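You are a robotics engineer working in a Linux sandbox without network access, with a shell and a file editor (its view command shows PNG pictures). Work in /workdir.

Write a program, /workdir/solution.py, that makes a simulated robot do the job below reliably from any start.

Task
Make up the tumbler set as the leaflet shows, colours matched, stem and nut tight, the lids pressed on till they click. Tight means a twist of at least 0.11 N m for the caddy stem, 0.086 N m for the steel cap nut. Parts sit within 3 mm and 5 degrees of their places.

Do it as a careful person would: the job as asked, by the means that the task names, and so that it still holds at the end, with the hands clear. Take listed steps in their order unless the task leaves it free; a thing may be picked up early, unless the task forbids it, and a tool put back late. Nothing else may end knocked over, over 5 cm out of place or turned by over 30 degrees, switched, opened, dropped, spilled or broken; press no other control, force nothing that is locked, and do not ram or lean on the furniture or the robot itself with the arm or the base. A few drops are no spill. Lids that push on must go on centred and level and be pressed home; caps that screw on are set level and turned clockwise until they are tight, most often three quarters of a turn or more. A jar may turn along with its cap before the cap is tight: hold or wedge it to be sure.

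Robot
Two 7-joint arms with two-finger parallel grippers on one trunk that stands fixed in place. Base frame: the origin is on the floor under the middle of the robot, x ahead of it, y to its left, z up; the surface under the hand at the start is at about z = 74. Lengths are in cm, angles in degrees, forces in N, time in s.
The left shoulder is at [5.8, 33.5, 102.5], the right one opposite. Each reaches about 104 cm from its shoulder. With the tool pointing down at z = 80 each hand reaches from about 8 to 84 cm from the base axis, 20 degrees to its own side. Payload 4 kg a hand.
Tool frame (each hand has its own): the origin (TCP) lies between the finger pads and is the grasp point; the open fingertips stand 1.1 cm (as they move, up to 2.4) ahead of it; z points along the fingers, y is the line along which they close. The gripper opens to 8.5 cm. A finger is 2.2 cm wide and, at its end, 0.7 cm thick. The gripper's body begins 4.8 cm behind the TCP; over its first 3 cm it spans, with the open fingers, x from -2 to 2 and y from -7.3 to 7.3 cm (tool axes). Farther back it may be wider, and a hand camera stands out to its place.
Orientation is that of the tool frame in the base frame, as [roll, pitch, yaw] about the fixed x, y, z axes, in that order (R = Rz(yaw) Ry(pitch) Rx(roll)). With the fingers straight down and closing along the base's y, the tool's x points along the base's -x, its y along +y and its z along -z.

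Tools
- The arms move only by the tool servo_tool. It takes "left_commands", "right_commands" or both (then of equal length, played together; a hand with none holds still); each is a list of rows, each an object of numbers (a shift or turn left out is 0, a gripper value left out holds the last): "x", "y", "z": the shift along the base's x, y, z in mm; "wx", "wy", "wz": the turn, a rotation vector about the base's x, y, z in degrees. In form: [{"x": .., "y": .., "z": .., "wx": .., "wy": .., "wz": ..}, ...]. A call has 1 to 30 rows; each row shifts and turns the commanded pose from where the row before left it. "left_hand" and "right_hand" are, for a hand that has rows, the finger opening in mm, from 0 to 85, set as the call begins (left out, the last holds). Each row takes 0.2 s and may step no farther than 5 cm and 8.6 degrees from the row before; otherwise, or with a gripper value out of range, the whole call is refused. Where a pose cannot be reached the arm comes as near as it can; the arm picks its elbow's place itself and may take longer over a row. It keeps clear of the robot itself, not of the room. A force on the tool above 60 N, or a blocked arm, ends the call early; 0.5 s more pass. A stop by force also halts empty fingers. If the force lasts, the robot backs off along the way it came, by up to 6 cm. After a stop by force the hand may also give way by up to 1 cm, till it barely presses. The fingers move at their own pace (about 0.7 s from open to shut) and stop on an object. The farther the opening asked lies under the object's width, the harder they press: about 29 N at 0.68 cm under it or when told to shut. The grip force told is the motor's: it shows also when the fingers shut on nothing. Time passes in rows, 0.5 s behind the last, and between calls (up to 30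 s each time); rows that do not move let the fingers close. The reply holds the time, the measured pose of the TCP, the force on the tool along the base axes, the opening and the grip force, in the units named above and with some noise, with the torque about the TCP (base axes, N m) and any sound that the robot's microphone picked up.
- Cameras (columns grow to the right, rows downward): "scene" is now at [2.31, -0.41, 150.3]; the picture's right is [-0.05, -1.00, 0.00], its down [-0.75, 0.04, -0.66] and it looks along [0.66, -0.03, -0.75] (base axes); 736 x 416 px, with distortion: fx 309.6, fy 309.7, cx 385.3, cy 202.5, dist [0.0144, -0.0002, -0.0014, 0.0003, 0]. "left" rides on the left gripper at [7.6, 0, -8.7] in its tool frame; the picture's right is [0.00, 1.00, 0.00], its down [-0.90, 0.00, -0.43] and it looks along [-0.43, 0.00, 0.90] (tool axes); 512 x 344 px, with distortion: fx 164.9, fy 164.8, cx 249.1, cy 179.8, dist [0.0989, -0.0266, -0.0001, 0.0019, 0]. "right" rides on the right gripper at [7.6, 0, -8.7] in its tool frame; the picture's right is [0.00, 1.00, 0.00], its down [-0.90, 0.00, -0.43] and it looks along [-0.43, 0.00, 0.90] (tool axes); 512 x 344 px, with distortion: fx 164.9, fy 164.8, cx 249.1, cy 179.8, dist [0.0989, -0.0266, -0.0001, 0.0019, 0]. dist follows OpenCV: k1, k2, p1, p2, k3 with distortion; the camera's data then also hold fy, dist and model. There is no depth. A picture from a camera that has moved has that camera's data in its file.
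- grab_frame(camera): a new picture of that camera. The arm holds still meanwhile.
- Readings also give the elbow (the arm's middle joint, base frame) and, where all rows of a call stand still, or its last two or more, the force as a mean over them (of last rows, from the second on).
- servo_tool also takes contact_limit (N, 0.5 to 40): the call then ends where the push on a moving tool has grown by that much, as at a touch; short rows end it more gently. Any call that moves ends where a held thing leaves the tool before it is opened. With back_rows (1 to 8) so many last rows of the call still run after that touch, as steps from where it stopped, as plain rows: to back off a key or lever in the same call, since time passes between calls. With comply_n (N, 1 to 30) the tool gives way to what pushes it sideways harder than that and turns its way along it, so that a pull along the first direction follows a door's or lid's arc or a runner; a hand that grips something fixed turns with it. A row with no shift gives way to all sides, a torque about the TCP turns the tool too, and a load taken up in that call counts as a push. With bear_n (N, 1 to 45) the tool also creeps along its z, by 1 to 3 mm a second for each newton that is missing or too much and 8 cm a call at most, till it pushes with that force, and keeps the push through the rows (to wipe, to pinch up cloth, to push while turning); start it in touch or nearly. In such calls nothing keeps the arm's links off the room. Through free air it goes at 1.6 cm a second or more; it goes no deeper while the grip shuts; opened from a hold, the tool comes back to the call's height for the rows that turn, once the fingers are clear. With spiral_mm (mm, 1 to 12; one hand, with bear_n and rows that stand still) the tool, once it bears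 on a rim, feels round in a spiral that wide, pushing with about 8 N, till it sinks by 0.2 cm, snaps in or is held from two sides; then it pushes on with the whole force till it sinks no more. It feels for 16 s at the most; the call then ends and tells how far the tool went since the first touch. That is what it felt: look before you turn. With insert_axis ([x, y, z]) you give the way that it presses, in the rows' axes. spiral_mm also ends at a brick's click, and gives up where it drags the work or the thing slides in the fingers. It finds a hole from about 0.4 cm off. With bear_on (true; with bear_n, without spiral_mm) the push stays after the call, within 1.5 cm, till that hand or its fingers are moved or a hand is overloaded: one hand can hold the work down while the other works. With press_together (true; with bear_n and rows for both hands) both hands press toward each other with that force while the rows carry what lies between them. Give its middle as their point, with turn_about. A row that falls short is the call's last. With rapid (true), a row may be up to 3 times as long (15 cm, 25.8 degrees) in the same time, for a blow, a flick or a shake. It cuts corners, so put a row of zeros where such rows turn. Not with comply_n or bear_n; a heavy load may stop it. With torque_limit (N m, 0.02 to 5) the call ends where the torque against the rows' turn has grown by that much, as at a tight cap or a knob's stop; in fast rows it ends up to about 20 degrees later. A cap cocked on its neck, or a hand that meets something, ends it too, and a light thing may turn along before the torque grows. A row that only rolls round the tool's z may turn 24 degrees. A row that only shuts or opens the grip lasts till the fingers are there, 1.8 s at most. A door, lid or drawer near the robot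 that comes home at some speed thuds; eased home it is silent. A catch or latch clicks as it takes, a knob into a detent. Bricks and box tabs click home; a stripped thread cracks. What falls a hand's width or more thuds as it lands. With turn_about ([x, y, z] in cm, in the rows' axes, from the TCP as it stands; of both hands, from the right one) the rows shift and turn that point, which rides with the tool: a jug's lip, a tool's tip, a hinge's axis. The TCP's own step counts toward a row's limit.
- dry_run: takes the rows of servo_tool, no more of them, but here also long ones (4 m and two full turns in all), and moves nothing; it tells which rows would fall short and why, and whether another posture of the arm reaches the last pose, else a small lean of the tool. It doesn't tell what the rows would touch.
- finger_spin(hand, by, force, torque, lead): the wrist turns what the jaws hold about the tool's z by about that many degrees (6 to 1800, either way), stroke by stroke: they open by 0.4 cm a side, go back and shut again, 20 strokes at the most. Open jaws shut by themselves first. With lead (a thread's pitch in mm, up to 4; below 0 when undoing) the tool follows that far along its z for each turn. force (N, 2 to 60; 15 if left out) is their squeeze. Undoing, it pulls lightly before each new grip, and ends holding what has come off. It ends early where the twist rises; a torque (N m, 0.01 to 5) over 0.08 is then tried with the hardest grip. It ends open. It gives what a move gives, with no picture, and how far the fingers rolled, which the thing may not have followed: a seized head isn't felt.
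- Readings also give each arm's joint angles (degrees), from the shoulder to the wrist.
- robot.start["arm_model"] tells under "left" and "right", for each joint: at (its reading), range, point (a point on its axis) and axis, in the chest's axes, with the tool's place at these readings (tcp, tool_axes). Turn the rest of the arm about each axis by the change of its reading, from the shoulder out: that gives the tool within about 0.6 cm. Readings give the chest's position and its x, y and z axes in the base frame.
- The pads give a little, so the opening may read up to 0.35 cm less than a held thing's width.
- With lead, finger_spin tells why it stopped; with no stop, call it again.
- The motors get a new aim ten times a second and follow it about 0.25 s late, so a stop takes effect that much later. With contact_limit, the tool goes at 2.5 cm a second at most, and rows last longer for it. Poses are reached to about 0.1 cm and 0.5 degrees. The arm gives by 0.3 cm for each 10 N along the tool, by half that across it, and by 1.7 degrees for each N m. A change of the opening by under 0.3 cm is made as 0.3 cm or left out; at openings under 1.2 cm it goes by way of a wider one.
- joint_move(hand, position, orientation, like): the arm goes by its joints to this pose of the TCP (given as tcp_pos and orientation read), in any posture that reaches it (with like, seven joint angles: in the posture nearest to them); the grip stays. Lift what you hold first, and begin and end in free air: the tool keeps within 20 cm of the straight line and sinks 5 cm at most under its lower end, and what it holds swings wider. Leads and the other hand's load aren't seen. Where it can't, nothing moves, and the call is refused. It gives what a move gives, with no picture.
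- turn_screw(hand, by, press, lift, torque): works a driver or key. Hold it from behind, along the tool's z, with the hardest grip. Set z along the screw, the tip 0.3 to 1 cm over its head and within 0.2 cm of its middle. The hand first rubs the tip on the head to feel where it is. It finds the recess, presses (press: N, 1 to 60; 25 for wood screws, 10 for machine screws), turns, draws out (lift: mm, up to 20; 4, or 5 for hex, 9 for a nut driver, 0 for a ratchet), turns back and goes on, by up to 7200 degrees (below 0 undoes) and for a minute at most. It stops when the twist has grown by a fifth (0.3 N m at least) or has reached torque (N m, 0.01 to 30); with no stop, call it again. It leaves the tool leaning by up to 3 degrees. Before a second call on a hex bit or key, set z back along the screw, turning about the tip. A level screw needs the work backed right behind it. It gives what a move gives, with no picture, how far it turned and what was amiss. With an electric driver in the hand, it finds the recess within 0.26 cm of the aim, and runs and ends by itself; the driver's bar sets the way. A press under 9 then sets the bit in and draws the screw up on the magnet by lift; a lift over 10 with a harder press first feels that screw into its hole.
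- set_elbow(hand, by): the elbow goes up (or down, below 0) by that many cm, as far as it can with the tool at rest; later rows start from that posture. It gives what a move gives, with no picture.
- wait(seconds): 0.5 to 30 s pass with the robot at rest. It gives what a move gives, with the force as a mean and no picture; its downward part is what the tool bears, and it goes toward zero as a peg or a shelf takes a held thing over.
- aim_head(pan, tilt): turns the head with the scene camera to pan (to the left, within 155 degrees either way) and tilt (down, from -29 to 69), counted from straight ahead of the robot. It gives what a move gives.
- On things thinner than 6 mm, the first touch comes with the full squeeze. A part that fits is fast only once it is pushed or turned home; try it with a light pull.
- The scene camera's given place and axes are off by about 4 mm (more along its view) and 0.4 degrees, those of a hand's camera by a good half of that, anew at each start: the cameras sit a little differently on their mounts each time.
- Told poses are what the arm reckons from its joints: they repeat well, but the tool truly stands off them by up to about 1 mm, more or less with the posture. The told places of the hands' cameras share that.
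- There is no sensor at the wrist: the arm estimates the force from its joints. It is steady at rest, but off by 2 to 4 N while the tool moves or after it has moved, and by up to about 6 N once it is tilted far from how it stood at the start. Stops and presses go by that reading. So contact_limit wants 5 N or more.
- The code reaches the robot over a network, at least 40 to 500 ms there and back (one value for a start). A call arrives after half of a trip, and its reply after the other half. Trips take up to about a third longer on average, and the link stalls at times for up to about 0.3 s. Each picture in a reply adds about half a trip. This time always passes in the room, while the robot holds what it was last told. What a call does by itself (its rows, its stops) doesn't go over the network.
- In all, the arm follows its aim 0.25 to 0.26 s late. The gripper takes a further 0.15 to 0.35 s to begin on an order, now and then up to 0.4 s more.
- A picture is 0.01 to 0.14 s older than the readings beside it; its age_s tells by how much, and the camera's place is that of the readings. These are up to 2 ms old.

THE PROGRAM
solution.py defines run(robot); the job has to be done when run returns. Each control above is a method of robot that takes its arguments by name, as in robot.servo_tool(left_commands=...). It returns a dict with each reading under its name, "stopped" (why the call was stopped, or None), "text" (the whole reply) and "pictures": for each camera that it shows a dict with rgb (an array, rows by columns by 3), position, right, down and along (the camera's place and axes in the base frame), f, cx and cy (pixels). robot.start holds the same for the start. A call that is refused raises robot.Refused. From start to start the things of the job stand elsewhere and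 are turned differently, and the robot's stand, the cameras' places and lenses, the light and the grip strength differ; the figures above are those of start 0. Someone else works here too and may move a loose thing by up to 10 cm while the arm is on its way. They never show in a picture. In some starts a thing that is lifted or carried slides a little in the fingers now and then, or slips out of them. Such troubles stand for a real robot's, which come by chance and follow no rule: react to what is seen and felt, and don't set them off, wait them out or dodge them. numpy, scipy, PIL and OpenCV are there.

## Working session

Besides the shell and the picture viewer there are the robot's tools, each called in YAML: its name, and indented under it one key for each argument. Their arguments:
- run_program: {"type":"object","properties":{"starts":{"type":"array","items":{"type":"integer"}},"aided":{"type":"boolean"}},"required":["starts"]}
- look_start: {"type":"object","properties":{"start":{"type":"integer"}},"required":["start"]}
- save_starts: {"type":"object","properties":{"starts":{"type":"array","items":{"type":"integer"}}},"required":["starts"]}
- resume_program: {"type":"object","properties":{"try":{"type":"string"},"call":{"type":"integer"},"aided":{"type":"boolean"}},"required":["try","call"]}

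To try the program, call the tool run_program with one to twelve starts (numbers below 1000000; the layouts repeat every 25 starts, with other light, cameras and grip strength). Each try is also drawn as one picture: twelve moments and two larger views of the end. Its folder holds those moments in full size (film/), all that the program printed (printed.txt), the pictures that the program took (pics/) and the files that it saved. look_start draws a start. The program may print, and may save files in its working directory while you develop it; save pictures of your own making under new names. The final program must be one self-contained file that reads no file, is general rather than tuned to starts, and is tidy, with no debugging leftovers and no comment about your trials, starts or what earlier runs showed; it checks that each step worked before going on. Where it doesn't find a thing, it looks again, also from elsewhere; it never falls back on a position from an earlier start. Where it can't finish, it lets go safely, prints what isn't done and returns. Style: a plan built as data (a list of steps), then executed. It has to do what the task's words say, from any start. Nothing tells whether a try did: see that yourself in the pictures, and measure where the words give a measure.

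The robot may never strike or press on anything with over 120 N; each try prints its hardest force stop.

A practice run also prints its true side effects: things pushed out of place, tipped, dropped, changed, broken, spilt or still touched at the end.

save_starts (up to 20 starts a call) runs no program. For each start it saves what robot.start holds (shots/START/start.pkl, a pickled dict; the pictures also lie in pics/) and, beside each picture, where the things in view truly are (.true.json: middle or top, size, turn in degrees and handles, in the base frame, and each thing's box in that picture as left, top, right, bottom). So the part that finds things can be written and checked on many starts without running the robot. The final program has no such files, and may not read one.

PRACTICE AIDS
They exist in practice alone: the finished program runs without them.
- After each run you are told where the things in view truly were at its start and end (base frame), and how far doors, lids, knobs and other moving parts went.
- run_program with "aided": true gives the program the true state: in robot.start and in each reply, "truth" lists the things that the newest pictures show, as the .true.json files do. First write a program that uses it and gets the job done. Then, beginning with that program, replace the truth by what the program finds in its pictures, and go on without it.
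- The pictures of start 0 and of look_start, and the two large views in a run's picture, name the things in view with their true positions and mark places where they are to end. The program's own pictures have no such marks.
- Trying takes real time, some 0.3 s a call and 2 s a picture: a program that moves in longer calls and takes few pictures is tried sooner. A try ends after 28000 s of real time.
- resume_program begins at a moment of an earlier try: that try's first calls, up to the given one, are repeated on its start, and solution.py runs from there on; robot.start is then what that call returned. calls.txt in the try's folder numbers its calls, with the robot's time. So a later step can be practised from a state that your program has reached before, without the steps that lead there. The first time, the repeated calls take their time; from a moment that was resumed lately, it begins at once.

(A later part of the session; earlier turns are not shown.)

```bash
cd /workdir; cat src/20_vision.py
```

```text
# ----------------------------------------------------------------------------------------------
# Pictures
# ----------------------------------------------------------------------------------------------

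class View:
    """One picture with its camera. `mount` corrects the told camera pose; `hand` is (tool pose, opening)."""

    def __init__(self, picture, mount=None, hand=None, balance=None):
        self.image = picture["rgb"].astype(np.float32)
        left, _, right = np.linalg.svd(np.array([picture["right"], picture["down"], picture["along"]], float).T)
        self.told = Pose(np.array(picture["position"], float), left @ right)
        self.pose = self.told @ mount if mount else self.told
        self.focal = np.array([picture["f"], picture.get("fy", picture["f"])])
        self.centre = np.array([picture["cx"], picture["cy"]])
        self.lens = np.array(picture.get("dist", np.zeros(5)), float)
        self.hand = hand
        self.smooth = cv2.GaussianBlur(self.image, (0, 0), 0.7)
        greys = self.read(self.smooth, grid(np.arange(46.0, 84), np.arange(-55.0, 50), [TABLE]))
        greys = greys[(greys.min(axis=1) > 45) & (np.ptp(greys, axis=1) < 0.3 * greys.max(axis=1))]
        if len(greys) < 20:
            greys = np.full((1, 3), 120.0)
        self.balance = np.median(greys / greys.mean(axis=1, keepdims=True), axis=0) if balance is None else balance
        self.hsv = cv2.cvtColor((self.smooth / self.balance / np.median(greys)).astype(np.float32), cv2.COLOR_RGB2HSV)
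        soft = cv2.GaussianBlur(self.image, (0, 0), 1.0)
        self.slopes = [cv2.Sobel(soft, cv2.CV_32F, 1 - k, k, scale=0.125) for k in (0, 1)]

    @property
    def eye(self):
        return self.pose.pos

    def project(self, points):
        """The pixels of points; those far outside the lens's field land outside the picture."""
        local = self.pose.local(points)
        plane = local[..., :2] / np.maximum(local[..., 2:], 1e-3)
        x, y = plane[..., 0], plane[..., 1]
        square = np.minimum(x * x + y * y, 3.6)
        k1, k2, p1, p2, k3 = self.lens
        radial = 1 + square * (k1 + square * (k2 + square * k3))
        tangential = np.stack([2 * p1 * x * y + p2 * (square + 2 * x * x),
                               2 * p2 * x * y + p1 * (square + 2 * y * y)], axis=-1)
        bent = plane * radial[..., None] + np.where(square[..., None] < 3.6, tangential, 0)
        return np.clip(bent * self.focal + self.centre, -1e4, 1e4)

    @staticmethod
    def sample(image, pixels, method=cv2.INTER_LINEAR):
        """The image's values at an array of pixels."""
        listed = np.asarray(pixels, np.float32).reshape(-1, 2)
        padded = np.concatenate([listed, np.zeros((1024 - len(listed) % 1024, 2), np.float32)])
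        values = cv2.remap(image, padded.reshape(-1, 1024, 2), None, method)
        return values.reshape(-1, *image.shape[2:])[:len(listed)].reshape(pixels.shape[:-1] + image.shape[2:])

    def read(self, image, points):
        return self.sample(image, self.project(points))

    def tint(self, colour):
        """For each pixel, from 0 to 1, how well it has that colour."""
        share = np.ones(self.hsv.shape[:2], np.float32)
        for channel, ((low, high), ramp) in enumerate(zip(TINTS[colour], (5.0, 0.1, 0.15))):
            value = self.hsv[..., channel]
            share *= np.clip(np.minimum(value - low, high - value) / ramp + 0.5, 0, 1)
        return share

    def steel(self):
        """Likewise for steel, which mirrors what is round it: dull, and lighter, darker or paler than its surroundings."""
        vivid, bright = (np.clip(100 * self.hsv[..., channel], 0, 255).astype(np.uint8) for channel in (1, 2))
        usual_vivid, usual_bright = (cv2.medianBlur(layer, 31).astype(np.float32) for layer in (vivid, bright))
        contrast = np.maximum(abs(bright - usual_bright) / (usual_bright + 10), (usual_vivid - vivid) / 100)
        return np.clip((contrast - 0.12) / 0.12, 0, 1) * (vivid < 45)

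    def shows(self, points, others=(), margin=0.15):
        """Which of the points lie in the picture, hidden neither by the gripper nor by the other things."""
        listed = points.reshape(-1, 3)
        pixels = self.project(listed)
        shown = np.all((pixels > 3) & (pixels < np.array(self.image.shape[1::-1]) - 4), axis=1)
        if self.hand:
            tool, width = self.hand
            eye = tool.local(self.eye)
            rays = tool.local(listed) - eye
            rays = np.where(abs(rays) < 1e-6, 1e-6, rays)
            for low, high in hand_boxes(width)[:-3]:
                first, second = (low - 0.08 - eye) / rays, (high + 0.08 - eye) / rays
                enter, leave = np.minimum(first, second).max(axis=1), np.maximum(first, second).min(axis=1)
                shown &= ~((enter < leave) & (enter < 1.05) & (leave > 0))
        for other in others:
            shown &= ~other.blocks(other.pose.local(listed), other.pose.local(self.eye), margin)
        return shown.reshape(points.shape[:-1])

    def unexplained(self, others, margin=0.3):
        """For each pixel, 1 where it shows neither the gripper nor one of the other things."""
        hulls = [hull for other in others for hull in other.hulls(margin)]
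        if self.hand:
            tool, width = self.hand
            hulls += [tool.place(grid(*np.linspace(low - 0.1, high + 0.1, 4).T))
                      for low, high in hand_boxes(width)[:-5]]
        mask = np.ones(self.image.shape[:2], np.float32)
        for hull in hulls:
            hull = hull[self.pose.local(hull)[:, 2] > 1.0]
            if len(hull) > 2:
                cv2.fillConvexPoly(mask, cv2.convexHull(np.rint(self.project(hull)).astype(np.int32)), 0.0)
        return mask

    def on_table(self):
        """For each pixel, 1 where it looks at the table in front of the leaflet."""
        along = np.arange(-70.0, 70, 2)
        border = np.concatenate([grid([TABLE_FRONT + 0.5], along, [TABLE]), grid([LEAFLET_FRONT], along[::-1], [TABLE])])
        return cv2.fillPoly(np.zeros(self.image.shape[:2], np.float32), [self.project(border).astype(np.int32)], 1.0)

    def edges(self, thing, pose, others):
        """The visible outline of a thing: points in its own frame, their pixels and the normals there."""
        points, tangents = thing.outline(pose.local(self.eye))
        shown = self.shows(pose.place(points), others)
        points, tangents = points[shown], tangents[shown]
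        pixels = self.project(pose.place(points))
        along = unit(self.project(pose.place(points + 0.01 * tangents)) - pixels)
        return points, pixels, along[:, ::-1] * [1, -1]

    def edge_strength(self, pixels, normals):
        """From 0 to 1, how strong an edge runs through each pixel, across its normal."""
        across = sum(self.sample(slope, pixels) * normals[..., k:k + 1] for k, slope in enumerate(self.slopes))
        strength = np.linalg.norm(across, axis=-1)
        return strength / (strength + 14.0)

    def trace(self, pixels, normals, reach):
        """The strongest edge within reach of each pixel along its normal: where it is, and a weight for it."""
        offsets = steps(reach + 1.5, 0.25)
        profiles = self.sample(self.image, pixels[:, None] + offsets[:, None] * normals[:, None], cv2.INTER_CUBIC)
        slope = 4 * np.linalg.norm(gaussian_filter1d(profiles, 2.4, axis=1, order=1, mode="nearest"), axis=2)
        before, middle, after = slope[:, :-2], slope[:, 1:-1], slope[:, 2:]
        offsets = offsets[1:-1]
        peaks = (middle > before) & (middle >= after) & (abs(offsets) <= reach)
        merit = peaks * middle * np.exp(-0.5 * (offsets / reach) ** 2)
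        best = (np.arange(len(pixels)), merit.argmax(axis=1))
        bend = np.minimum(before[best] - 2 * middle[best] + after[best], -1e-6)
        found = offsets[best[1]] + np.clip(0.125 * (before[best] - after[best]) / bend, -0.25, 0.25)
        return pixels + found[:, None] * normals, np.clip((middle[best] - 5) / 20, 0, 1) * peaks[best]


# ----------------------------------------------------------------------------------------------
# Measuring things by their edges
# ----------------------------------------------------------------------------------------------

@dataclass
class Freedom:
    """How a pose may change: about a pivot in the thing, by shifts and turns along `axes`, with these spreads."""
    spread: tuple
    axes: np.ndarray = field(default_factory=lambda: np.eye(3))
    pivot: np.ndarray = field(default_factory=lambda: np.zeros(3))

    def apply(self, pose, change):
        rot = turn(self.axes @ change[3:]) @ pose.rot
        return Pose(pose.place(self.pivot) + self.axes @ change[:3] - rot @ self.pivot, rot)


STANDING = Freedom((2, 2, 0.001, 0.001, 0.001, 0.001))
LYING_FLAT = Freedom((2, 2, 0.001, 0.001, 0.001, 10))


@dataclass
class Fit:
    """A measured pose, with the share of the visible outline that lies on edges and how many points that has."""
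    pose: Pose
    support: float
    points: int

    @property
    def good(self):
        return self.support > 0.45 and self.points >= 20


def best_match(views, thing, pose, changes, freedom=STANDING, others=()):
    """Of the given changes to a pose, the pose whose outline lies best on edges, and how well."""
    turns = Rotation.from_rotvec(changes[:, 3:] @ freedom.axes.T, degrees=True).as_matrix()
    total, count = np.zeros(len(changes)), 0
    for view in views:
        points, _, normals = view.edges(thing, pose, others)
        arms = (points - freedom.pivot) @ pose.rot.T
        moved = arms @ turns.transpose(0, 2, 1) + (pose.place(freedom.pivot) + changes[:, :3] @ freedom.axes.T)[:, None]
        total += view.edge_strength(view.project(moved), normals).sum(axis=1)
        count += len(points)
    return freedom.apply(pose, changes[total.argmax()]), total.max() / max(count, 1)


def solve(misfit, weights, values, spread, rounds=4):
    """Robust least squares of misfits in pixels, with values that are expected near zero."""
    for _ in range(rounds):
        now = misfit(values)
        slopes = np.stack([(misfit(values + 1e-3 * step) - now) / 1e-3 for step in np.eye(len(values))], axis=1)
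        trust = weights / (1 + (now / 0.5) ** 2)
        values = values - np.linalg.solve(slopes.T @ (slopes * trust[:, None]) + np.diag(spread ** -2.0),
                                          slopes.T @ (now * trust) + values / spread ** 2)
    return values


class Tracing:
    """The edges that were found near a thing's outline in each of some views, at a pose for each."""

    def __init__(self, views, poses, thing, others, reach):
        self.views, self.outlines, weights = views, [], []
        for view, pose in zip(views, poses):
            points, pixels, normals = view.edges(thing, pose, others)
            found, weight = view.trace(pixels, normals, reach)
            self.outlines.append((points, found, normals))
            weights.append(weight)
        self.weights = np.concatenate(weights)

    def misfit(self, pose):
        return np.concatenate([np.sum((view.project(pose.place(points)) - found) * normals, axis=1)
                               for view, (points, found, normals) in zip(self.views, self.outlines)])

    def fit(self, pose):
        on_edges = (abs(self.misfit(pose)) < 0.8) & (self.weights > 0.1)
        return Fit(pose, float(on_edges.sum() / max(len(on_edges), 1)), len(on_edges))


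def measure(views, thing, start, freedom=STANDING, others=(), search=0.0):
    """Fit a thing's outline to the edges in the views, starting within `search` of a pose."""
    if search:
        near = steps(search, max(0.08, search / 12))
        start = best_match(views, thing, start, grid(near, near, [0], [0], [0], [0]), STANDING, others)[0]
    values = np.zeros(6)
    for reach in (2.5, 1.5, 1.25):
        tracing = Tracing(views, [freedom.apply(start, values)] * len(views), thing, others, reach)
        values = solve(lambda trial: tracing.misfit(freedom.apply(start, trial)), tracing.weights, values,
                       np.array(freedom.spread, float))
    return tracing.fit(freedom.apply(start, values))


def measure_mount(views, caddy):
    """Fit the caddy's pose together with the mount of the camera that took the views, which they take on."""
    def pose_for(values):
        for view in views:
            view.pose = view.told @ Pose(values[6:9], turn(values[9:]))
        return LYING_FLAT.apply(caddy.pose, values[:6])

    def pose_in(view):
        pose = caddy.pose
        for shift, step, lift, swing in ((2.4, 0.2, steps(1.2, 0.3), [0]), (0.4, 0.1, steps(0.4, 0.2), steps(3, 1))):
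            near = steps(shift, step)
            pose = best_match([view], caddy, pose, grid(near, near, lift, [0], [0], swing))[0]
        return measure([view], caddy, pose, Freedom((2, 2, 0.5, 0.5, 0.5, 10))).pose

    poses = [pose_in(view) for view in views]
    values, spread = np.zeros(12), np.array((2, 2, 0.05, 0.05, 0.05, 10) + (0.3, 0.3, 0.5) + (0.4,) * 3)
    for _ in range(3):
        tracing = Tracing(views, poses, caddy, (), 1.5)
        values = solve(lambda trial: tracing.misfit(pose_for(trial)), tracing.weights, values, spread, 8)
        poses = [pose_for(values)] * len(views)
    return tracing.fit(poses[0])


# ----------------------------------------------------------------------------------------------
# Finding things by their colour and size
# ----------------------------------------------------------------------------------------------

WORK_AREA = (np.arange(44.0, 88.0, 0.4), np.arange(-70.0, 62.0, 0.4))


def from_above(view, layer, height):
    """A map of the work area at a height, read from a layer of the picture."""
    return view.read(layer.astype(np.float32), grid(*WORK_AREA, [height])).reshape(len(WORK_AREA[0]), -1)


def find_square(chart, inside, outside, height, yaws):
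    """The level pose at which the chart is high at the inside points and low at the outside points, and its score."""
    size = int(np.linalg.norm(outside, axis=1).max() / 0.4) + 2
    best = (None, 0.0)
    for yaw in yaws:
        kernel = np.zeros((2 * size + 1, 2 * size + 1), np.float32)
        for points, sign in ((inside, 1.0), (outside, -1.0)):
            cells = np.rint((points @ turn(UP * yaw).T)[:, :2] / 0.4).astype(int) + size
            np.add.at(kernel, tuple(cells.T), sign / len(points))
        score = cv2.filter2D(chart, -1, kernel, borderType=cv2.BORDER_CONSTANT)
        row, column = np.unravel_index(score.argmax(), score.shape)
        if score.max() > best[1]:
            best = (Pose(np.array([WORK_AREA[0][row], WORK_AREA[1][column], height]), turn(UP * yaw)), score.max())
    return best


def find_caddy(view):
    """The caddy, or None."""
    wood = from_above(view, np.maximum(view.tint("wood"), view.tint("orange")), CADDY_TOP)
    pose, score = find_square(wood, square_outline([8.0, 8.0], 0.2), square_outline([10.0, 9.4], 0.2), CADDY_TOP,
                              steps(44, 2))
    if score < 0.4:
        return None
    caddy = Caddy(pose)
    near = steps(1.4, 0.2)
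    pose = best_match([view], caddy, pose, grid(near, near, [0], [0], [0], steps(4, 2)))[0]
    caddy.pose = measure([view], caddy, pose, LYING_FLAT).pose
    return caddy


def ring_colours(view, caddy):
    """The colour of each well's ring: the four colours dealt out so that they suit the picture best."""
    shades = np.array([np.median(view.read(view.image, caddy.pose.place(well + 2.92 * ring(36))), axis=0)
                       for well in WELLS]) / view.balance
    shades = np.log(shades / shades.mean(axis=1, keepdims=True))
    looks = {"purple": (0.2, -0.8, 0.6), "green": (-0.1, 0.7, -0.6), "orange": (0.7, 0.0, -0.7),
             "teal": (-0.8, 0.3, 0.5)}
    return max(permutations(COLOURS), key=lambda order: np.sum(shades * [looks[colour] for colour in order]))


def find_tray(view, caddy, outward):
    """The pose of the tray to the left (1) or right (-1) of the caddy, known by its thin wooden rim, or None."""
    red, _, blue = (view.smooth / view.balance).transpose(2, 0, 1)
    warmth = from_above(view, (red - blue) / (red + blue + 20), TRAY_RIM)
    lines = np.clip(cv2.morphologyEx(warmth, cv2.MORPH_TOPHAT, np.ones((5, 5))) / 0.1, 0, 1)
    lines *= from_above(view, view.unexplained([caddy]), TRAY_RIM) * (outward * (WORK_AREA[1] - caddy.pose.pos[1]) > 0)
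    outside = np.concatenate([square_outline(TRAY_HALF + gap, 0.2) for gap in (-1.4, 1.4)])
    pose, score = find_square(lines.astype(np.float32), square_outline(TRAY_HALF, 0.2), outside, TRAY_RIM, steps(20, 1))
    return pose if score > 0.25 else None


def floor_at(places, trays):
    """The height of the tray or table under each place."""
    heights = np.full(len(places), TABLE)
    for tray in trays:
        heights[np.all(abs(tray.local(places)[:, :2]) < TRAY_HALF, axis=1)] = TRAY_FLOOR
    return heights


def probes(kind):
    """Points (away from the camera, sideways, up) of a standing part: in its colour, beside it, and in its hole."""
    radius, bottom, top = max(SHAPES[kind].sections)
    tall = top - bottom > 3
    heights = np.linspace(bottom + 0.3, top - (2.6 if kind == "tumbler" else 0.3), 8 if tall else 2)
    arc = ring(16)
    near, far = arc[arc[:, 0] < 0], arc[arc[:, 0] > 0]
    inside = [near[1:-1] * (radius - 0.3) + UP * height for height in heights]
    beside = [grid([0], [-radius - 0.5, radius + 0.5], heights), near * (radius + 0.5) + UP * bottom]
    hole = np.zeros((0, 3))
    if kind == "tumbler":
        hole = arc * 1.2 + UP * top
    else:
        inside.append(arc * (radius - 0.3) + UP * top)
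        beside.append(far * (radius + 0.5) + UP * top)
    if kind in ("lid", "grip"):
        hole = arc[::4] * 0.12 + UP * (top - 0.1)
    if kind == "boot":
        inside.append(arc * 0.4 + UP * top)
    return np.concatenate(inside), np.concatenate(beside), hole


def glint(view, feet, free):
    """For each foot place, how much it looks like bare steel: a grey highlight, darker all round; NaN if hidden."""
    top = feet + UP * (SHAPES["nut"].height - 0.4)
    layers = np.dstack([view.hsv[..., 2], view.hsv[..., 1], free])
    middle, around = view.read(layers, top), view.read(layers, top[:, None] + 0.85 * ring(10))
    contrast = (middle[:, 0] - around[..., 0].max(axis=1)) / np.maximum(middle[:, 0], 0.3)
    grey = np.clip((0.42 - np.maximum(middle[:, 1], np.median(around[..., 1], axis=1))) / 0.12, 0, 1)
    shown = (middle[:, 2] > 0.9) & (around[..., 2].mean(axis=1) > 0.75)
    return np.where(shown, np.clip(contrast / 0.25, 0, 1.5) * grey, np.nan)


def likeness(view, part, feet, free):
    """For each foot place, how much the free pixels look like the part standing there; NaN where it is hidden."""
    if part.kind == "nut":
        return glint(view, feet, free)
    away = unit((feet - view.eye) * [1, 1, 0])
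    frames = np.stack([away, np.cross(UP, away), UP + 0 * away], axis=1)
    layers = np.dstack([view.tint(part.colour) * free, view.hsv[..., 2] * free, free])

    def means(points):
        tint, bright, share = view.read(layers, feet[:, None] + points @ frames).mean(axis=1).T
        return tint / np.maximum(share, 0.01), bright / np.maximum(share, 0.01), share

    inside, beside, hole = probes(part.kind)
    filled, bright, share = means(inside)
    score = filled - 0.7 * means(beside)[0]
    if part.kind == "tumbler":
        _, in_mouth, mouth_share = means(hole)
        score = np.minimum(score / 0.85, 1) * (0.4 + 0.6 * np.clip((0.7 - in_mouth) / 0.4, 0, 1))
        share = np.minimum(2 * share, mouth_share)
    elif hole.size:
        score *= 0.8 + 0.2 * np.clip(2.5 * (1 - means(hole)[1] / np.maximum(bright, 0.01)), 0, 1)
    return np.where(share > 0.4, score * np.minimum(0.7 + 0.4 * share, 1), np.nan)


def spot(view, part, trays, others, around=None, within=1.2):
    """The pose where the standing part shows best, anywhere or around a place, and its score (NaN if hidden)."""
    free = view.unexplained(others)
    if around is None:
        feet = grid(*WORK_AREA, [TABLE])
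    else:
        near = steps(within, 0.2 if within < 3 else 0.3)
        feet = grid(near, near, [0]) + around
    feet[:, 2] = floor_at(feet, trays)
    if len(feet) > 1000 and part.colour in TINTS:
        tint = cv2.blur(view.tint(part.colour) * free, (5, 5))
        _, bottom, top = max(part.shape.sections)
        feet = feet[np.mean([view.read(tint, feet + UP * z) for z in np.linspace(bottom, top, 5)], axis=0) > 0.15]
    elif len(feet) <= 1000 and np.mean(np.isnan(likeness(view, part, feet[::7], free))) > 0.3:
        return None, math.nan
    scores = likeness(view, part, feet, free) if len(feet) else np.array([np.nan])
    if np.all(np.isnan(scores)):
        return None, math.nan
    return Pose(feet[np.nanargmax(scores)]), float(np.nanmax(scores))


def spot_all(view, parts, trays, others):
    """Find standing parts anywhere in a view, the clearest first; sets their poses and returns those found."""
    found = []
    for needed in (0.85, 0.72, 0.55):
        for part in parts:
            if part not in found:
                pose, score = spot(view, part, trays, list(others) + found)
                if score > needed:
                    part.pose = pose
                    found.append(part)
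    return found


# ----------------------------------------------------------------------------------------------
# Finding things that lie in any way
# ----------------------------------------------------------------------------------------------

def colour_chart(view, part, others):
    """For each pixel, how well it has the part's colour, unless one of the other things accounts for that."""
    tint = view.steel() if part.colour == "steel" else view.tint(part.colour)
    if part.colour not in COLOURS:
        tint = tint * view.on_table()
    others = [other for other in others
              if other.colour == part.colour or not (part.colour in COLOURS or isinstance(other, Caddy))]
    chart = cv2.morphologyEx(tint * view.unexplained(others), cv2.MORPH_CLOSE, np.ones((5, 5)))
    return np.maximum(chart, binary_erosion(binary_fill_holes(chart > 0.5)))


def patches(view, part, others):
    """The places that have much of the part's colour to spare, those near where it was last seen first."""
    places = grid(*WORK_AREA, [TRAY_RIM])
    chart = from_above(view, colour_chart(view, part, others), TRAY_RIM + 0.5)
    amount = cv2.GaussianBlur(chart, (0, 0), 1.0 + part.shape.radius).ravel() * (places[:, 0] < LEAFLET_FRONT)
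    if part.last_seen is not None:
        amount *= 1 - flat(places - part.last_seen) / 80
    while amount.max() > 0.25:
        place = places[amount.argmax()]
        amount[flat(places - place) < 3 + part.shape.height / 2] = 0
        yield place


def frames_along(axes):
    """For each unit vector, a rotation matrix that has it as its z."""
    across = unit(np.cross([0.36, 0.48, 0.8], axes))
    return np.stack([np.cross(across, axes), across, axes], axis=-1)


def coloured_faces(part):
    """The height of the middle of a part's coloured body; points on that, from there, and their areas as normals."""
    radius, bottom, top = max(part.shape.sections, key=lambda section: section[0] * (section[2] - section[1]))
    if part.kind == "tumbler":
        bottom, top = bottom + 0.3, top - 0.6
    half, levels = (top - bottom) / 2, math.ceil(2 * math.sqrt((top - bottom) / radius))
    spokes = ring(20)
    points = [spokes * radius + UP * half * level for level in (2 * np.arange(levels) + 1) / levels - 1]
    areas = [spokes * radius * 2 * half / levels] * levels
    for end, share in () if part.kind == "tumbler" else grid([-1, 1], [0.41, 0.71, 0.91]):
        points.append(spokes * radius * share + UP * end * half)
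        areas.append(0 * spokes + UP * end * radius ** 2 / 6)
    return bottom + half, np.concatenate(points), np.concatenate(areas)


def poses_by_colour(views, part, others, around):
    """A few unlike poses near a place in which the part covers most of its colour and least else, each either way up.

    Random poses are bred from the best so far of each slant.
    """
    random, reach = np.random.default_rng(0), max(part.shape.radius, part.shape.height / 2)
    height, points, areas = coloured_faces(part)
    slants = unit(np.concatenate([[UP], ring(6) + UP * 1.7, ring(10) + UP * 0.6, ring(12)[:6]]))
    votes = []
    for view in views:
        against = (1 - colour_chart(view, part, [])) * (0.3 + 0.7 * view.unexplained(others))
        votes.append(cv2.GaussianBlur(colour_chart(view, part, others) - against, (0, 0), 1.5))

    def depth(axes):
        return min(height, part.shape.height - height) * abs(axes[:, 2]) + min(part.shape.sections)[0] * flat(axes)

    def cover(middles, axes):
        frames, total = frames_along(axes).transpose(0, 2, 1), 0.0
        placed, facing = middles[:, None] + points @ frames, areas @ frames
        for view, vote in zip(views, votes):
            rays = view.eye - placed
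            shown = np.maximum(np.sum(facing * rays, axis=2), 0) / np.linalg.norm(rays, axis=2) ** 3
            total += np.sum(shown * view.read(vote, placed), axis=1)
        return total

    axes = unit(random.normal(size=(6000, 3)) * np.array([[1, 1, 1], [1, 1, 0], [0.1, 0.1, 1]])[np.arange(6000) % 3])
    middles = around + random.normal(0, 1, axes.shape) * [1 + reach / 2, 1 + reach / 2, 0.7] + UP * depth(axes)[:, None]
    for scatter in (1.0, 0.7, 0.5, 0.35, 0.25, 0.18, 0.12, 0.08, 0.0):
        middles[:, 2] = np.clip(middles[:, 2], TABLE - 0.3 + depth(axes), around[2] + 3 + depth(axes))
        order = np.argsort(-cover(middles, axes))
        firsts = np.sort(np.unique(abs(axes[order] @ slants.T).argmax(axis=1), return_index=True)[1])
        best = np.repeat(order[np.r_[firsts[:12], :6]], 80) if scatter else order[firsts[:3]]
        middles = middles[best] + random.normal(0, scatter, (len(best), 3))
        axes = unit(axes[best] + random.normal(0, 0.8 * scatter / reach, (len(best), 3)))
    return [Pose(middle - height * axis, frames_along(axis))
            for middle, along in zip(middles, axes) for axis in (along, -along)]


def measure_anyhow(views, part, poses, others):
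    """The best fit of a part's outline from any of some rough poses."""
    random, pivot = np.random.default_rng(0), UP * part.shape.height / 2
    swing, fits = 25 / max(pivot[2], part.shape.radius), []
    for pose in poses:
        if pivot[2] > 4 * part.shape.radius:
            slides = grid(steps(0.3, 0.1), steps(0.3, 0.1), steps(pivot[2] * flat(pose.axis), 0.2), [0], [0], [0])
            pose = best_match(views, part, pose, slides, replace(STANDING, axes=pose.rot), others)[0]
        for scale in (1.0, 0.4):
            freedom = Freedom((0.5, 0.5, 0.5, swing, swing, 0.001), pose.rot, pivot)
            changes = random.normal(size=(1500, 6)) * freedom.spread * scale / 2
            pose = best_match(views, part, pose, changes, freedom, others)[0]
        fits.append(measure(views, part, pose, freedom, others))
        LOG("   any", fits[-1].pose.place(pivot), fits[-1].pose.axis, round(fits[-1].support, 2), fits[-1].points)
    return max(fits, key=lambda fit: fit.points * (fit.support - 0.45))


def at_rest(views, part, fit, floor, others):
    """The fit of a part that rests squarely on a level surface, if that suits the views as well as a free fit; else that."""
    pivot = UP * part.shape.height / 2
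    middle, fits = fit.pose.place(pivot), [replace(fit, support=fit.support - 0.08)]
    for swing, tilt in [(0, 0), (0, 180)] + [(swing, 90) for swing in range(0, 360, 180 if part.shape.slender else 30)]:
        pose = part.shape.resting(np.r_[middle[:2], floor], bearing_of(fit.pose.axis) + swing, tilt)
        if abs(pose.place(pivot) - middle)[2] < 0.7:
            fits.append(measure(views, part, pose, replace(LYING_FLAT, pivot=pivot), others, search=0.3))
    best = max(fits, key=lambda each: each.support * min(each.points / max(fit.points, 1) + 0.1, 1))
    return fit if best is fits[0] else best


def end_facing(view, part):
    """The end of a part that a view looks at (1 for its top, -1 for its foot), its middle, and how squarely it does."""
    end = 1 if (view.eye - part.middle) @ part.pose.axis > 0 else -1
    middle = part.middle + end * part.pose.axis * part.shape.height / 2
    return end, middle, end * unit(view.eye - middle) @ part.pose.axis


def top_is_open(views, part, others):
    """The evidence that a cup's mouth is where its pose has it: a mouth is darker than its rim, a bottom is not."""
    evidence, radius = 0.0, part.shape.radius
    inside = np.concatenate([ring(16) * share * radius for share in (0.2, 0.4, 0.55, 0.7)])
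    for view in views:
        end, middle, squarely = end_facing(view, part)
        hollow, rim = (middle + points @ part.pose.rot.T for points in (inside, ring(32) * (radius - 0.2)))
        hollow, rim = (view.read(view.hsv[..., 2], points)[view.shows(points, others)] for points in (hollow, rim))
        if squarely > 0.25 and len(hollow) > 32 and len(rim) > 12:
            evidence += end * squarely ** 2 * np.clip(0.62 - np.percentile(hollow, 12) / np.median(rim), -0.3, 0.3)
    return evidence


def colour_share(view, part, others):
    """How much of the part's body, as far as that would show, has its colour; NaN if next to nothing would show."""
    height, points, areas = coloured_faces(part)
    points = part.pose.place(points + UP * height)
    weights = np.maximum(np.sum(areas @ part.pose.rot.T * unit(view.eye - points), axis=1), 0) * view.shows(points, others)
    if weights.sum() < 0.8:
        return math.nan
    return np.average(view.read(colour_chart(view, part, []), points), weights=weights)
```

```bash
cd /workdir; cat src/30_arm.py src/40_room.py
```

```text
# ----------------------------------------------------------------------------------------------
# The arms
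# ----------------------------------------------------------------------------------------------

UPPER_ARM, FOREARM, WRIST_TO_TCP = 42.08, 31.43, 31.0
LONGEST_REACH = 72.6
WIDEST_WRIST_BEND, WIDEST_WRIST_TWIST = 110.0, 125.0
USUAL_SWIVEL = 45.0
OPEN = 8.5


def lean_of(hold):
    """How far the hand leans from the axis of a part that has this pose in the tool frame."""
    return math.degrees(math.atan2(-hold.axis[0], -hold.axis[2]))


@dataclass
class Stance:
    """A tool pose: the camera lies toward `azimuth`, the hand leans that way by `lean`, and sideways by `bank`."""
    pos: np.ndarray
    azimuth: float
    lean: float
    bank: float = 0.0

    @classmethod
    def of(cls, pose):
        jaws, rise = pose.rot[:, 1], pose.rot[2]
        return cls(pose.pos, *np.degrees(np.arctan2([jaws[0], -rise[0], -jaws[2]], [-jaws[1], -rise[2], flat(jaws)])))

    @classmethod
    def aimed(cls, point, ahead, azimuth, lean):
        """The stance that has a point on its axis, so far ahead of the TCP."""
        return cls(point - ahead * cls(point, azimuth, lean).pose.axis, azimuth, lean)

    @classmethod
    def holding(cls, hold, pose, azimuth):
        """The stance that puts a held part's foot on a pose, with its axis as nearly so as level jaws can."""
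        stance = cls(pose.pos, azimuth, wrap(lean_of(hold) + pose.tilt_toward(azimuth)))
        return stance.shifted(-stance.pose.rot @ hold.pos)

    @property
    def pose(self):
        angles = np.radians([self.azimuth, self.lean, self.bank])
        (cos_a, cos_l, cos_b), (sin_a, sin_l, sin_b) = np.cos(angles), np.sin(angles)
        out, side = np.array([cos_a, sin_a, 0.0]), np.array([sin_a, -cos_a, 0.0])
        up, jaws = UP * cos_b + side * sin_b, side * cos_b - UP * sin_b
        return Pose(self.pos, np.array([out * cos_l - up * sin_l, jaws, -out * sin_l - up * cos_l]).T)

    @property
    def values(self):
        return np.r_[self.pos, self.azimuth, self.lean, self.bank]

    def shifted(self, by):
        return replace(self, pos=self.pos + by)

    def raised(self, by):
        return self.shifted(UP * by)

    def line_to(self, other, stride):
        """Stances along the straight way to another, no more than `stride` and 8 degrees apart."""
        start, change = self.values, other.values - self.values
        count = math.ceil(max(np.linalg.norm(change[:3]) / stride, np.linalg.norm(change[3:]) / min(8, 4 * stride), 1))
        return [Stance(row[:3], *row[3:]) for row in np.linspace(start, start + change, count + 1)[1:]]


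class Chain:
    """The kinematics of one arm."""

    def __init__(self, start, side):
        model, chest = start["arm_model"][side], np.array(start["chest position"], float)
        self.rest, self.limits = np.array(model["at"], float), np.array(model["range"], float)
        self.points, self.axes = np.array(model["point"]) + chest, unit(np.array(model["axis"], float))
        self.tool = Pose(np.array(model["tcp"]) + chest, np.array(model["tool_axes"], float).T)
        self.shoulder = self.points[1]
        self.outward = 1.0 if side == "left" else -1.0

    def forward(self, joints):
        """The tool's pose and the elbow's place at these joint angles, and how the tool moves with each joint."""
        link, points, axes = Pose(np.zeros(3)), [], []
        for point, axis, rot in zip(self.points, self.axes, turn(self.axes * (joints - self.rest)[:, None])):
            points.append(link.place(point))
            axes.append(link.rot @ axis)
            link = link @ Pose(point - rot @ point, rot)
        tool = link @ self.tool
        return tool, points[3], np.vstack([np.cross(axes, tool.pos - np.array(points)).T / 100, np.transpose(axes)])

    def follow(self, joints, stances):
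        """How many of the stances the arm gets through before a joint nears its end or the elbow strays."""
        lowest, highest = np.minimum(self.limits[:, 0] + 4, joints), np.maximum(self.limits[:, 1] - 4, joints)
        for count, stance in enumerate(stances):
            goal = stance.pose
            for _ in range(5):
                tool, elbow, rates = self.forward(joints)
                miss = np.r_[(goal.pos - tool.pos) / 100, Rotation.from_matrix(goal.rot @ tool.rot.T).as_rotvec()]
                change = np.degrees(rates.T @ np.linalg.solve(rates @ rates.T + 1e-6 * np.eye(6), miss))
                joints = joints + change * min(1.0, 8 / max(abs(change).max(), 1e-9))
                if abs(change).max() < 2:
                    break
            strayed = count > 8 and np.linalg.norm(elbow - self.posture(goal)[0]) > 14
            if strayed or abs(change).max() > 4 or np.any(joints < lowest - 0.5) or np.any(joints > highest + 0.5):
                return count
        return len(stances)

    def posture(self, pose):
        """Where the elbow and the wrist are at a tool pose, with the elbow swung outward as usual."""
        wrist = pose.pos - WRIST_TO_TCP * pose.axis
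        span, line = np.linalg.norm(wrist - self.shoulder), unit(wrist - self.shoulder)
        along = (span ** 2 + UPPER_ARM ** 2 - FOREARM ** 2) / (2 * span)
        across = turn(-line * self.outward * USUAL_SWIVEL) @ unit(UP - line * line[2])
        return self.shoulder + along * line + math.sqrt(max(UPPER_ARM ** 2 - along ** 2, 0)) * across, wrist

    def ease(self, stance):
        """How far a stance lies within the arm's reach and the wrist's bend and twist, in cm; below zero it is out."""
        pose = stance.pose
        elbow, wrist = self.posture(pose)
        forearm, span = unit(wrist - elbow), np.linalg.norm(wrist - self.shoulder)
        bend = angle_between(forearm, pose.axis)
        twist = angle_between(*(line - forearm * (line @ forearm) for line in (self.shoulder - elbow, pose.axis)))
        return min(LONGEST_REACH - span, span - 32, (WIDEST_WRIST_BEND - bend) / 2, (bend - 18) / 2,
                   (WIDEST_WRIST_TWIST - twist) / 2)

    def roll(self, stance):
        """The angle of the last joint at a stance."""
        pose = stance.pose
        elbow, wrist = self.posture(pose)
        hinge = np.cross(wrist - elbow, pose.axis) @ pose.rot
        return math.degrees(math.atan2(-self.outward * hinge[0], -hinge[1]))


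@dataclass
class Hand:
    """A gripper at an opening; `load` is the part that it holds, and `hold` that part's pose in the tool frame."""
    chain: Chain
    width: float
    load: Part = None
    hold: Pose = None


class Link:
    """The robot's controls, with its newest readings."""

    def __init__(self, robot):
        self.robot, self.readings = robot, dict(robot.start)

    def call(self, control, **arguments):
        try:
            reply = getattr(self.robot, control)(**arguments)
        except self.robot.Refused as refusal:
            raise Trouble(f"{control} was refused: {refusal}") from None
        self.readings.update(reply)
        return reply

    def picture(self, camera):
        return self.call("grab_frame", camera=camera)["pictures"][camera]


class Arm:
    """One arm with its gripper and camera."""

    def __init__(self, link, side):
        self.link, self.side = link, side
        self.chain = Chain(link.robot.start, side)
        self.aim = self.pose
        self.seat = self.pose.inverse() @ View(link.robot.start["pictures"][side]).told
        self.mount = self.balance = self.load = self.hold = self.held_width = None

    def read(self, name):
        return np.array(self.link.readings[f"{self.side}_{name}"], float)

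    @property
    def pose(self):
        return Pose(self.read("tcp_pos"), Rotation.from_euler("xyz", self.read("orientation"), degrees=True).as_matrix())

    @property
    def stance(self):
        return Stance.of(self.pose)

    @property
    def width(self):
        return float(self.read("width"))

    @property
    def hand(self):
        return Hand(self.chain, self.width, self.load, self.hold)

    def near_turn(self, stance):
        """The stance, with its azimuth counted the short way round from the present one."""
        now = Stance.of(self.aim).azimuth
        return replace(stance, azimuth=now + wrap(stance.azimuth - now))

    def servo(self, rows, **options):
        """Send rows to the arm, and notice if what it holds has left the fingers."""
        reply = self.link.call("servo_tool", **{f"{self.side}_commands": rows}, **options)
        if reply["stopped"] or "bear_n" in options:
            self.aim = self.pose
        if self.load and ("left the tool" in reply["text"] or self.width < self.held_width - 0.7):
            part, self.load = self.load, None
            part.pose = self.pose @ self.hold
            part.lose()
            raise Trouble(f"the {part.name} slipped out of the fingers")
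        return reply

    def play(self, stances, **options):
        """Send the tool through the stances, one row each; returns the last reply."""
        stances = Stance.of(self.aim).line_to(self.near_turn(stances[0]), 4.0) + stances[1:]
        for first in range(0, len(stances), 30):
            rows = []
            for stance in stances[first:first + 30]:
                goal = stance.pose
                twist = Rotation.from_matrix(goal.rot @ self.aim.rot.T).as_rotvec(degrees=True)
                values = np.round(np.r_[10 * (goal.pos - self.aim.pos), twist], 4)
                rows.append(dict(zip(("x", "y", "z", "wx", "wy", "wz"), values.tolist())))
                self.aim = goal
            reply = self.servo(rows, **options)
            if reply["stopped"] or np.linalg.norm(self.pose.pos - self.aim.pos) > 1.5:
                self.aim = self.pose
                break
        return reply

    def sweep(self, corners):
        """Go through free air from corner to corner, putting the elbow back in its place whenever it strays."""
        stances = [stance for first, second in zip(corners, corners[1:])
                   for stance in first.line_to(second, 2.5 if self.load else 3.5) + [second]]
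        while stances:
            self.tidy_elbow()
            count = min(max(self.chain.follow(self.read("joint angles"), stances), 2), len(stances))
            stopped = self.play(stances[:count])["stopped"]
            if stopped or np.linalg.norm(self.pose.pos - stances[count - 1].pos) > 1.5:
                raise Trouble(f"the {self.side} hand did not get through: {stopped or 'out of reach'}")
            stances = stances[count:]
        self.tidy_elbow()

    def glide(self, goal, stride=2.0, **options):
        """Move straight to a stance."""
        return self.play(Stance.of(self.aim).line_to(self.near_turn(goal), stride), **options)

    def stay(self, rows, **options):
        """Rows that stand still."""
        return self.servo([{"x": 0.0}] * rows, **options)

    def spin(self, by, **options):
        """Turn the tool about the upright through its TCP; above zero is anticlockwise from above."""
        count = math.ceil(abs(by) / 8)
        for first in range(0, count, 30):
            if self.servo([{"wz": float(by / count)}] * min(30, count - first), **options)["stopped"]:
                break
        self.aim = self.pose

    def rise(self, by):
        """Go straight up, also after a press, which leaves the arm's own aim lower than the tool."""
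        goal = Stance.of(self.aim).raised(by)
        self.glide(goal, 0.8)
        self.aim = self.pose
        if self.aim.pos[2] < goal.pos[2] - 0.3:
            self.glide(goal, 0.8)

    def settle(self, goal, within=0.06):
        """Come to rest on a stance in free air, as exactly as the joints allow."""
        for _ in range(3):
            goal = self.near_turn(goal)
            self.play(Stance.of(self.aim).line_to(goal, 1.5) + [goal] * 3)
            if np.linalg.norm(self.pose.pos - goal.pos) < within:
                return
            self.aim = self.pose
        if np.linalg.norm(self.pose.pos - goal.pos) > 0.5:
            raise Trouble(f"the {self.side} hand does not get to its place")

    def jaws(self, width):
        """Set the opening and wait for the fingers."""
        for _ in range(2):
            if not self.stay(1, **{f"{self.side}_hand": float(np.clip(10 * width, 0, 85))})["stopped"]:
                break

    def swing_to(self, stance, joints):
        """Go by the joints to a stance, in the posture nearest to the given one."""
        orientation = Rotation.from_matrix(stance.pose.rot).as_euler("xyz", degrees=True)
        self.link.call("joint_move", hand=self.side, position=stance.pos.tolist(), orientation=orientation.tolist(),
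                       like=[float(angle) for angle in joints])
        self.aim = self.pose

    def tidy_elbow(self):
        rise = self.chain.posture(self.pose)[0][2] - self.read("elbow")[2]
        if abs(rise) > 3.0:
            self.link.call("set_elbow", hand=self.side, by=float(rise))
            self.aim = self.pose

    def look(self):
        view = View(self.link.picture(self.side), self.mount, balance=self.balance)
        view.hand = (view.told @ self.seat.inverse(), self.width)
        if self.load:
            self.load.pose = view.hand[0] @ self.hold
        return view


# ----------------------------------------------------------------------------------------------
# Keeping clear of things
# ----------------------------------------------------------------------------------------------

LEAFLET = grid([LEAFLET_FRONT], np.arange(-24.0, 22, 2), np.arange(2.0, 36, 2)) @ [[1, 0, 0], [0, 1, 0], [0.3, 0, 1]] + UP * TABLE
WIDE_BERTH = 1.8
STANCE_METRIC = np.array([1, 1, 1, 0.12, 0.25, 0.25])


class Room:
    """What a hand has to keep clear of: points on the things that stand about, and the surfaces under them."""

    def __init__(self, things, trays, caddy):
        self.things, self.trays, self.caddy = things, trays, caddy
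        rims = [tray.place(square_outline(TRAY_HALF, 0.8)) for tray in trays]
        self.points = np.concatenate([thing.skin() for thing in things] + rims + [LEAFLET])

    def floor(self, places):
        heights = floor_at(places, self.trays)
        if self.caddy.pose:
            local = self.caddy.pose.local(places)
            heights[abs(local[:, :2]).max(axis=1) < CADDY_HALF + 0.3] = CADDY_TOP
            heights[flat(abs(local) - WELLS[0]) < WELL_RADIUS - 0.3] = CADDY_TOP - WELL_DEPTH
        return heights

    def hand_gap(self, stance, width):
        """How far the hand is from the nearest thing (3 at most), and how high above the surface under it."""
        pose, boxes = stance.pose, hand_boxes(width)
        points = pose.local(self.points)
        points = points[np.all((points > boxes.min(axis=(0, 1)) - 3) & (points < boxes.max(axis=(0, 1)) + 3), axis=1)]
        outside = np.maximum(np.maximum(boxes[:, 0] - points[:, None], points[:, None] - boxes[:, 1]), 0)
        corners = pose.place(hand_corners(width))
        return np.linalg.norm(outside, axis=2).min(initial=3.0), np.min(corners[:, 2] - self.floor(corners))

    def part_gap(self, part):
        """How far a part is from the nearest thing or surface."""
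        points = part.pose.local(self.points)
        gaps = [np.hypot(np.maximum(flat(points) - radius, 0),
                         np.maximum(abs(points[:, 2] - (top + bottom) / 2) - (top - bottom) / 2, 0)).min()
                for radius, bottom, top in part.shape.sections]
        rims = np.concatenate(part.hulls(0))
        return min(*gaps, np.min(rims[:, 2] - self.floor(rims)))

    def admits(self, part, views):
        """Whether a part can be where it was measured: over the table, not sunk into it, and largely in view."""
        axis = part.pose.place(UP * np.linspace(0, part.shape.height, 8)[:, None])
        shown = np.concatenate([view.shows(part.skin(), self.things) for view in views])
        return (TABLE_FRONT - 2 < part.middle[0] < LEAFLET_FRONT + 1 and np.min(axis[:, 2] - self.floor(axis)) > -0.4
                and shown.mean() > 0.35)

    def gap(self, hand, stance):
        """How far a hand, with what it holds, would be from everything."""
        gaps = self.hand_gap(stance, hand.width)
        return min(*gaps, self.part_gap(replace(hand.load, pose=stance.pose @ hand.hold)) if hand.load else 3.0)

    def in_sight(self, points, eye):
        """The share of the points that nothing hides from the eye."""
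        return 1 - np.mean(np.any([thing.blocks(thing.pose.local(points), thing.pose.local(eye), 0.0)
                                   for thing in self.things], axis=0))

    def route(self, hand, start, goal):
        """The corners of a free way between two stances, or None.

        An empty hand likes to travel high; a loaded one keeps low and over the table, where a fall does least harm.
        """
        chain = hand.chain
        swing = chain.outward * (chain.roll(start) - chain.roll(goal))
        ends = (start, replace(goal, azimuth=start.azimuth + swing + wrap(goal.azimuth - start.azimuth - swing)))
        gaps = [self.gap(hand, end) for end in ends]
        least_ease = min(0.0, chain.ease(start) - 0.1)
        nearest = min(TABLE_FRONT + 3.5, start.pos[0] - 0.5, goal.pos[0] - 0.5) if hand.load else 35.0

        def free(stance):
            apart = [np.linalg.norm((stance.values - end.values) * STANCE_METRIC) for end in ends]
            berth = min(WIDE_BERTH, *(gap - 0.2 + 0.08 * way for gap, way in zip(gaps, apart)))
            return (stance.pos[0] > nearest and chain.ease(stance) > least_ease
                    and (abs(chain.roll(stance)) < 168 or apart[0] < 1.5) and self.gap(hand, stance) > berth)

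        def burden(stance):
            strain = 1 + 0.2 * max(2 - chain.ease(stance), 0)
            if hand.load:
                return strain + 0.04 * (stance.pos[2] - TABLE) + 0.15 * max(TABLE_FRONT + 9 - stance.pos[0], 0)
            return strain + 0.15 * max(92 - stance.pos[2], 0)

        def passable(first, second):
            return all(map(free, middle_first(stances[first].line_to(stances[second], 1.2))))

        for count, spread in ((250, 8), (900, 14)):
            stances = list(ends) + [stance for stance in waypoints(*ends, count, spread) if free(stance)]
            places = np.array([stance.values for stance in stances]) * STANCE_METRIC
            burdens = np.array([burden(stance) for stance in stances])
            lengths = np.linalg.norm(places - places[:, None], axis=2)
            order = cheapest_way(lengths * (burdens + burdens[:, None]) / 2 + 2, passable)
            if order:
                return [stances[index] for index in order]
        return None


def waypoints(start, goal, count, spread):
    """Stances that a way may pass: straight above its ends, and scattered about and above the line between them."""
    random = np.random.default_rng(0)
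    shares = np.clip(random.uniform(-0.4, 1.4, (count, 1)) + random.normal(0, 0.25, (count, 2)), 0, 1)
    values = start.values + shares[:, [0, 0, 0, 1, 1, 1]] * (goal.values - start.values)
    scatter = random.normal(size=(count, 6)) * [1, 0.7, 1.6, 2, 0, 0] * random.uniform(1, spread, (count, 1))
    scatter[:, 2] = abs(scatter[:, 2])
    values[:, 4:] *= random.choice([1, 1, 0.5, 0], (count, 1))
    return [end.raised(rise) for end in (start, goal) for rise in (2, 4, 7, 10, 14, 19)] + [
        Stance(row[:3], *row[3:]) for row in values + scatter]


def middle_first(items):
    """The items in an order that samples the whole list early."""
    return [items[index - 1] for index in sorted(range(1, len(items) + 1), key=lambda index: -(index & -index))]


def cheapest_way(costs, passable):
    """A cheap chain of points from point 0 to point 1 whose links are passable, or None."""
    passable = cache(passable)
    near = costs <= np.sort(costs, axis=1)[:, :14].max(axis=1)
    near[:2] = True
    links = np.where(near | near.T, costs, np.inf)
    while True:
        total, before = dijkstra(links, indices=1, return_predecessors=True)
        if not np.isfinite(total[0]):
            return None
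        order = [0]
        while order[-1] != 1:
            order.append(int(before[order[-1]]))
        blocked = next((link for link in zip(order, order[1:]) if not passable(*link)), None)
        if blocked is None:
            break
        links[blocked] = links[blocked[::-1]] = np.inf
    for index in range(len(order) - 2, 0, -1):
        first, middle, last = order[index - 1:index + 2]
        if costs[first, last] < costs[first, middle] + costs[middle, last] and passable(first, last):
            del order[index]
    return order
```

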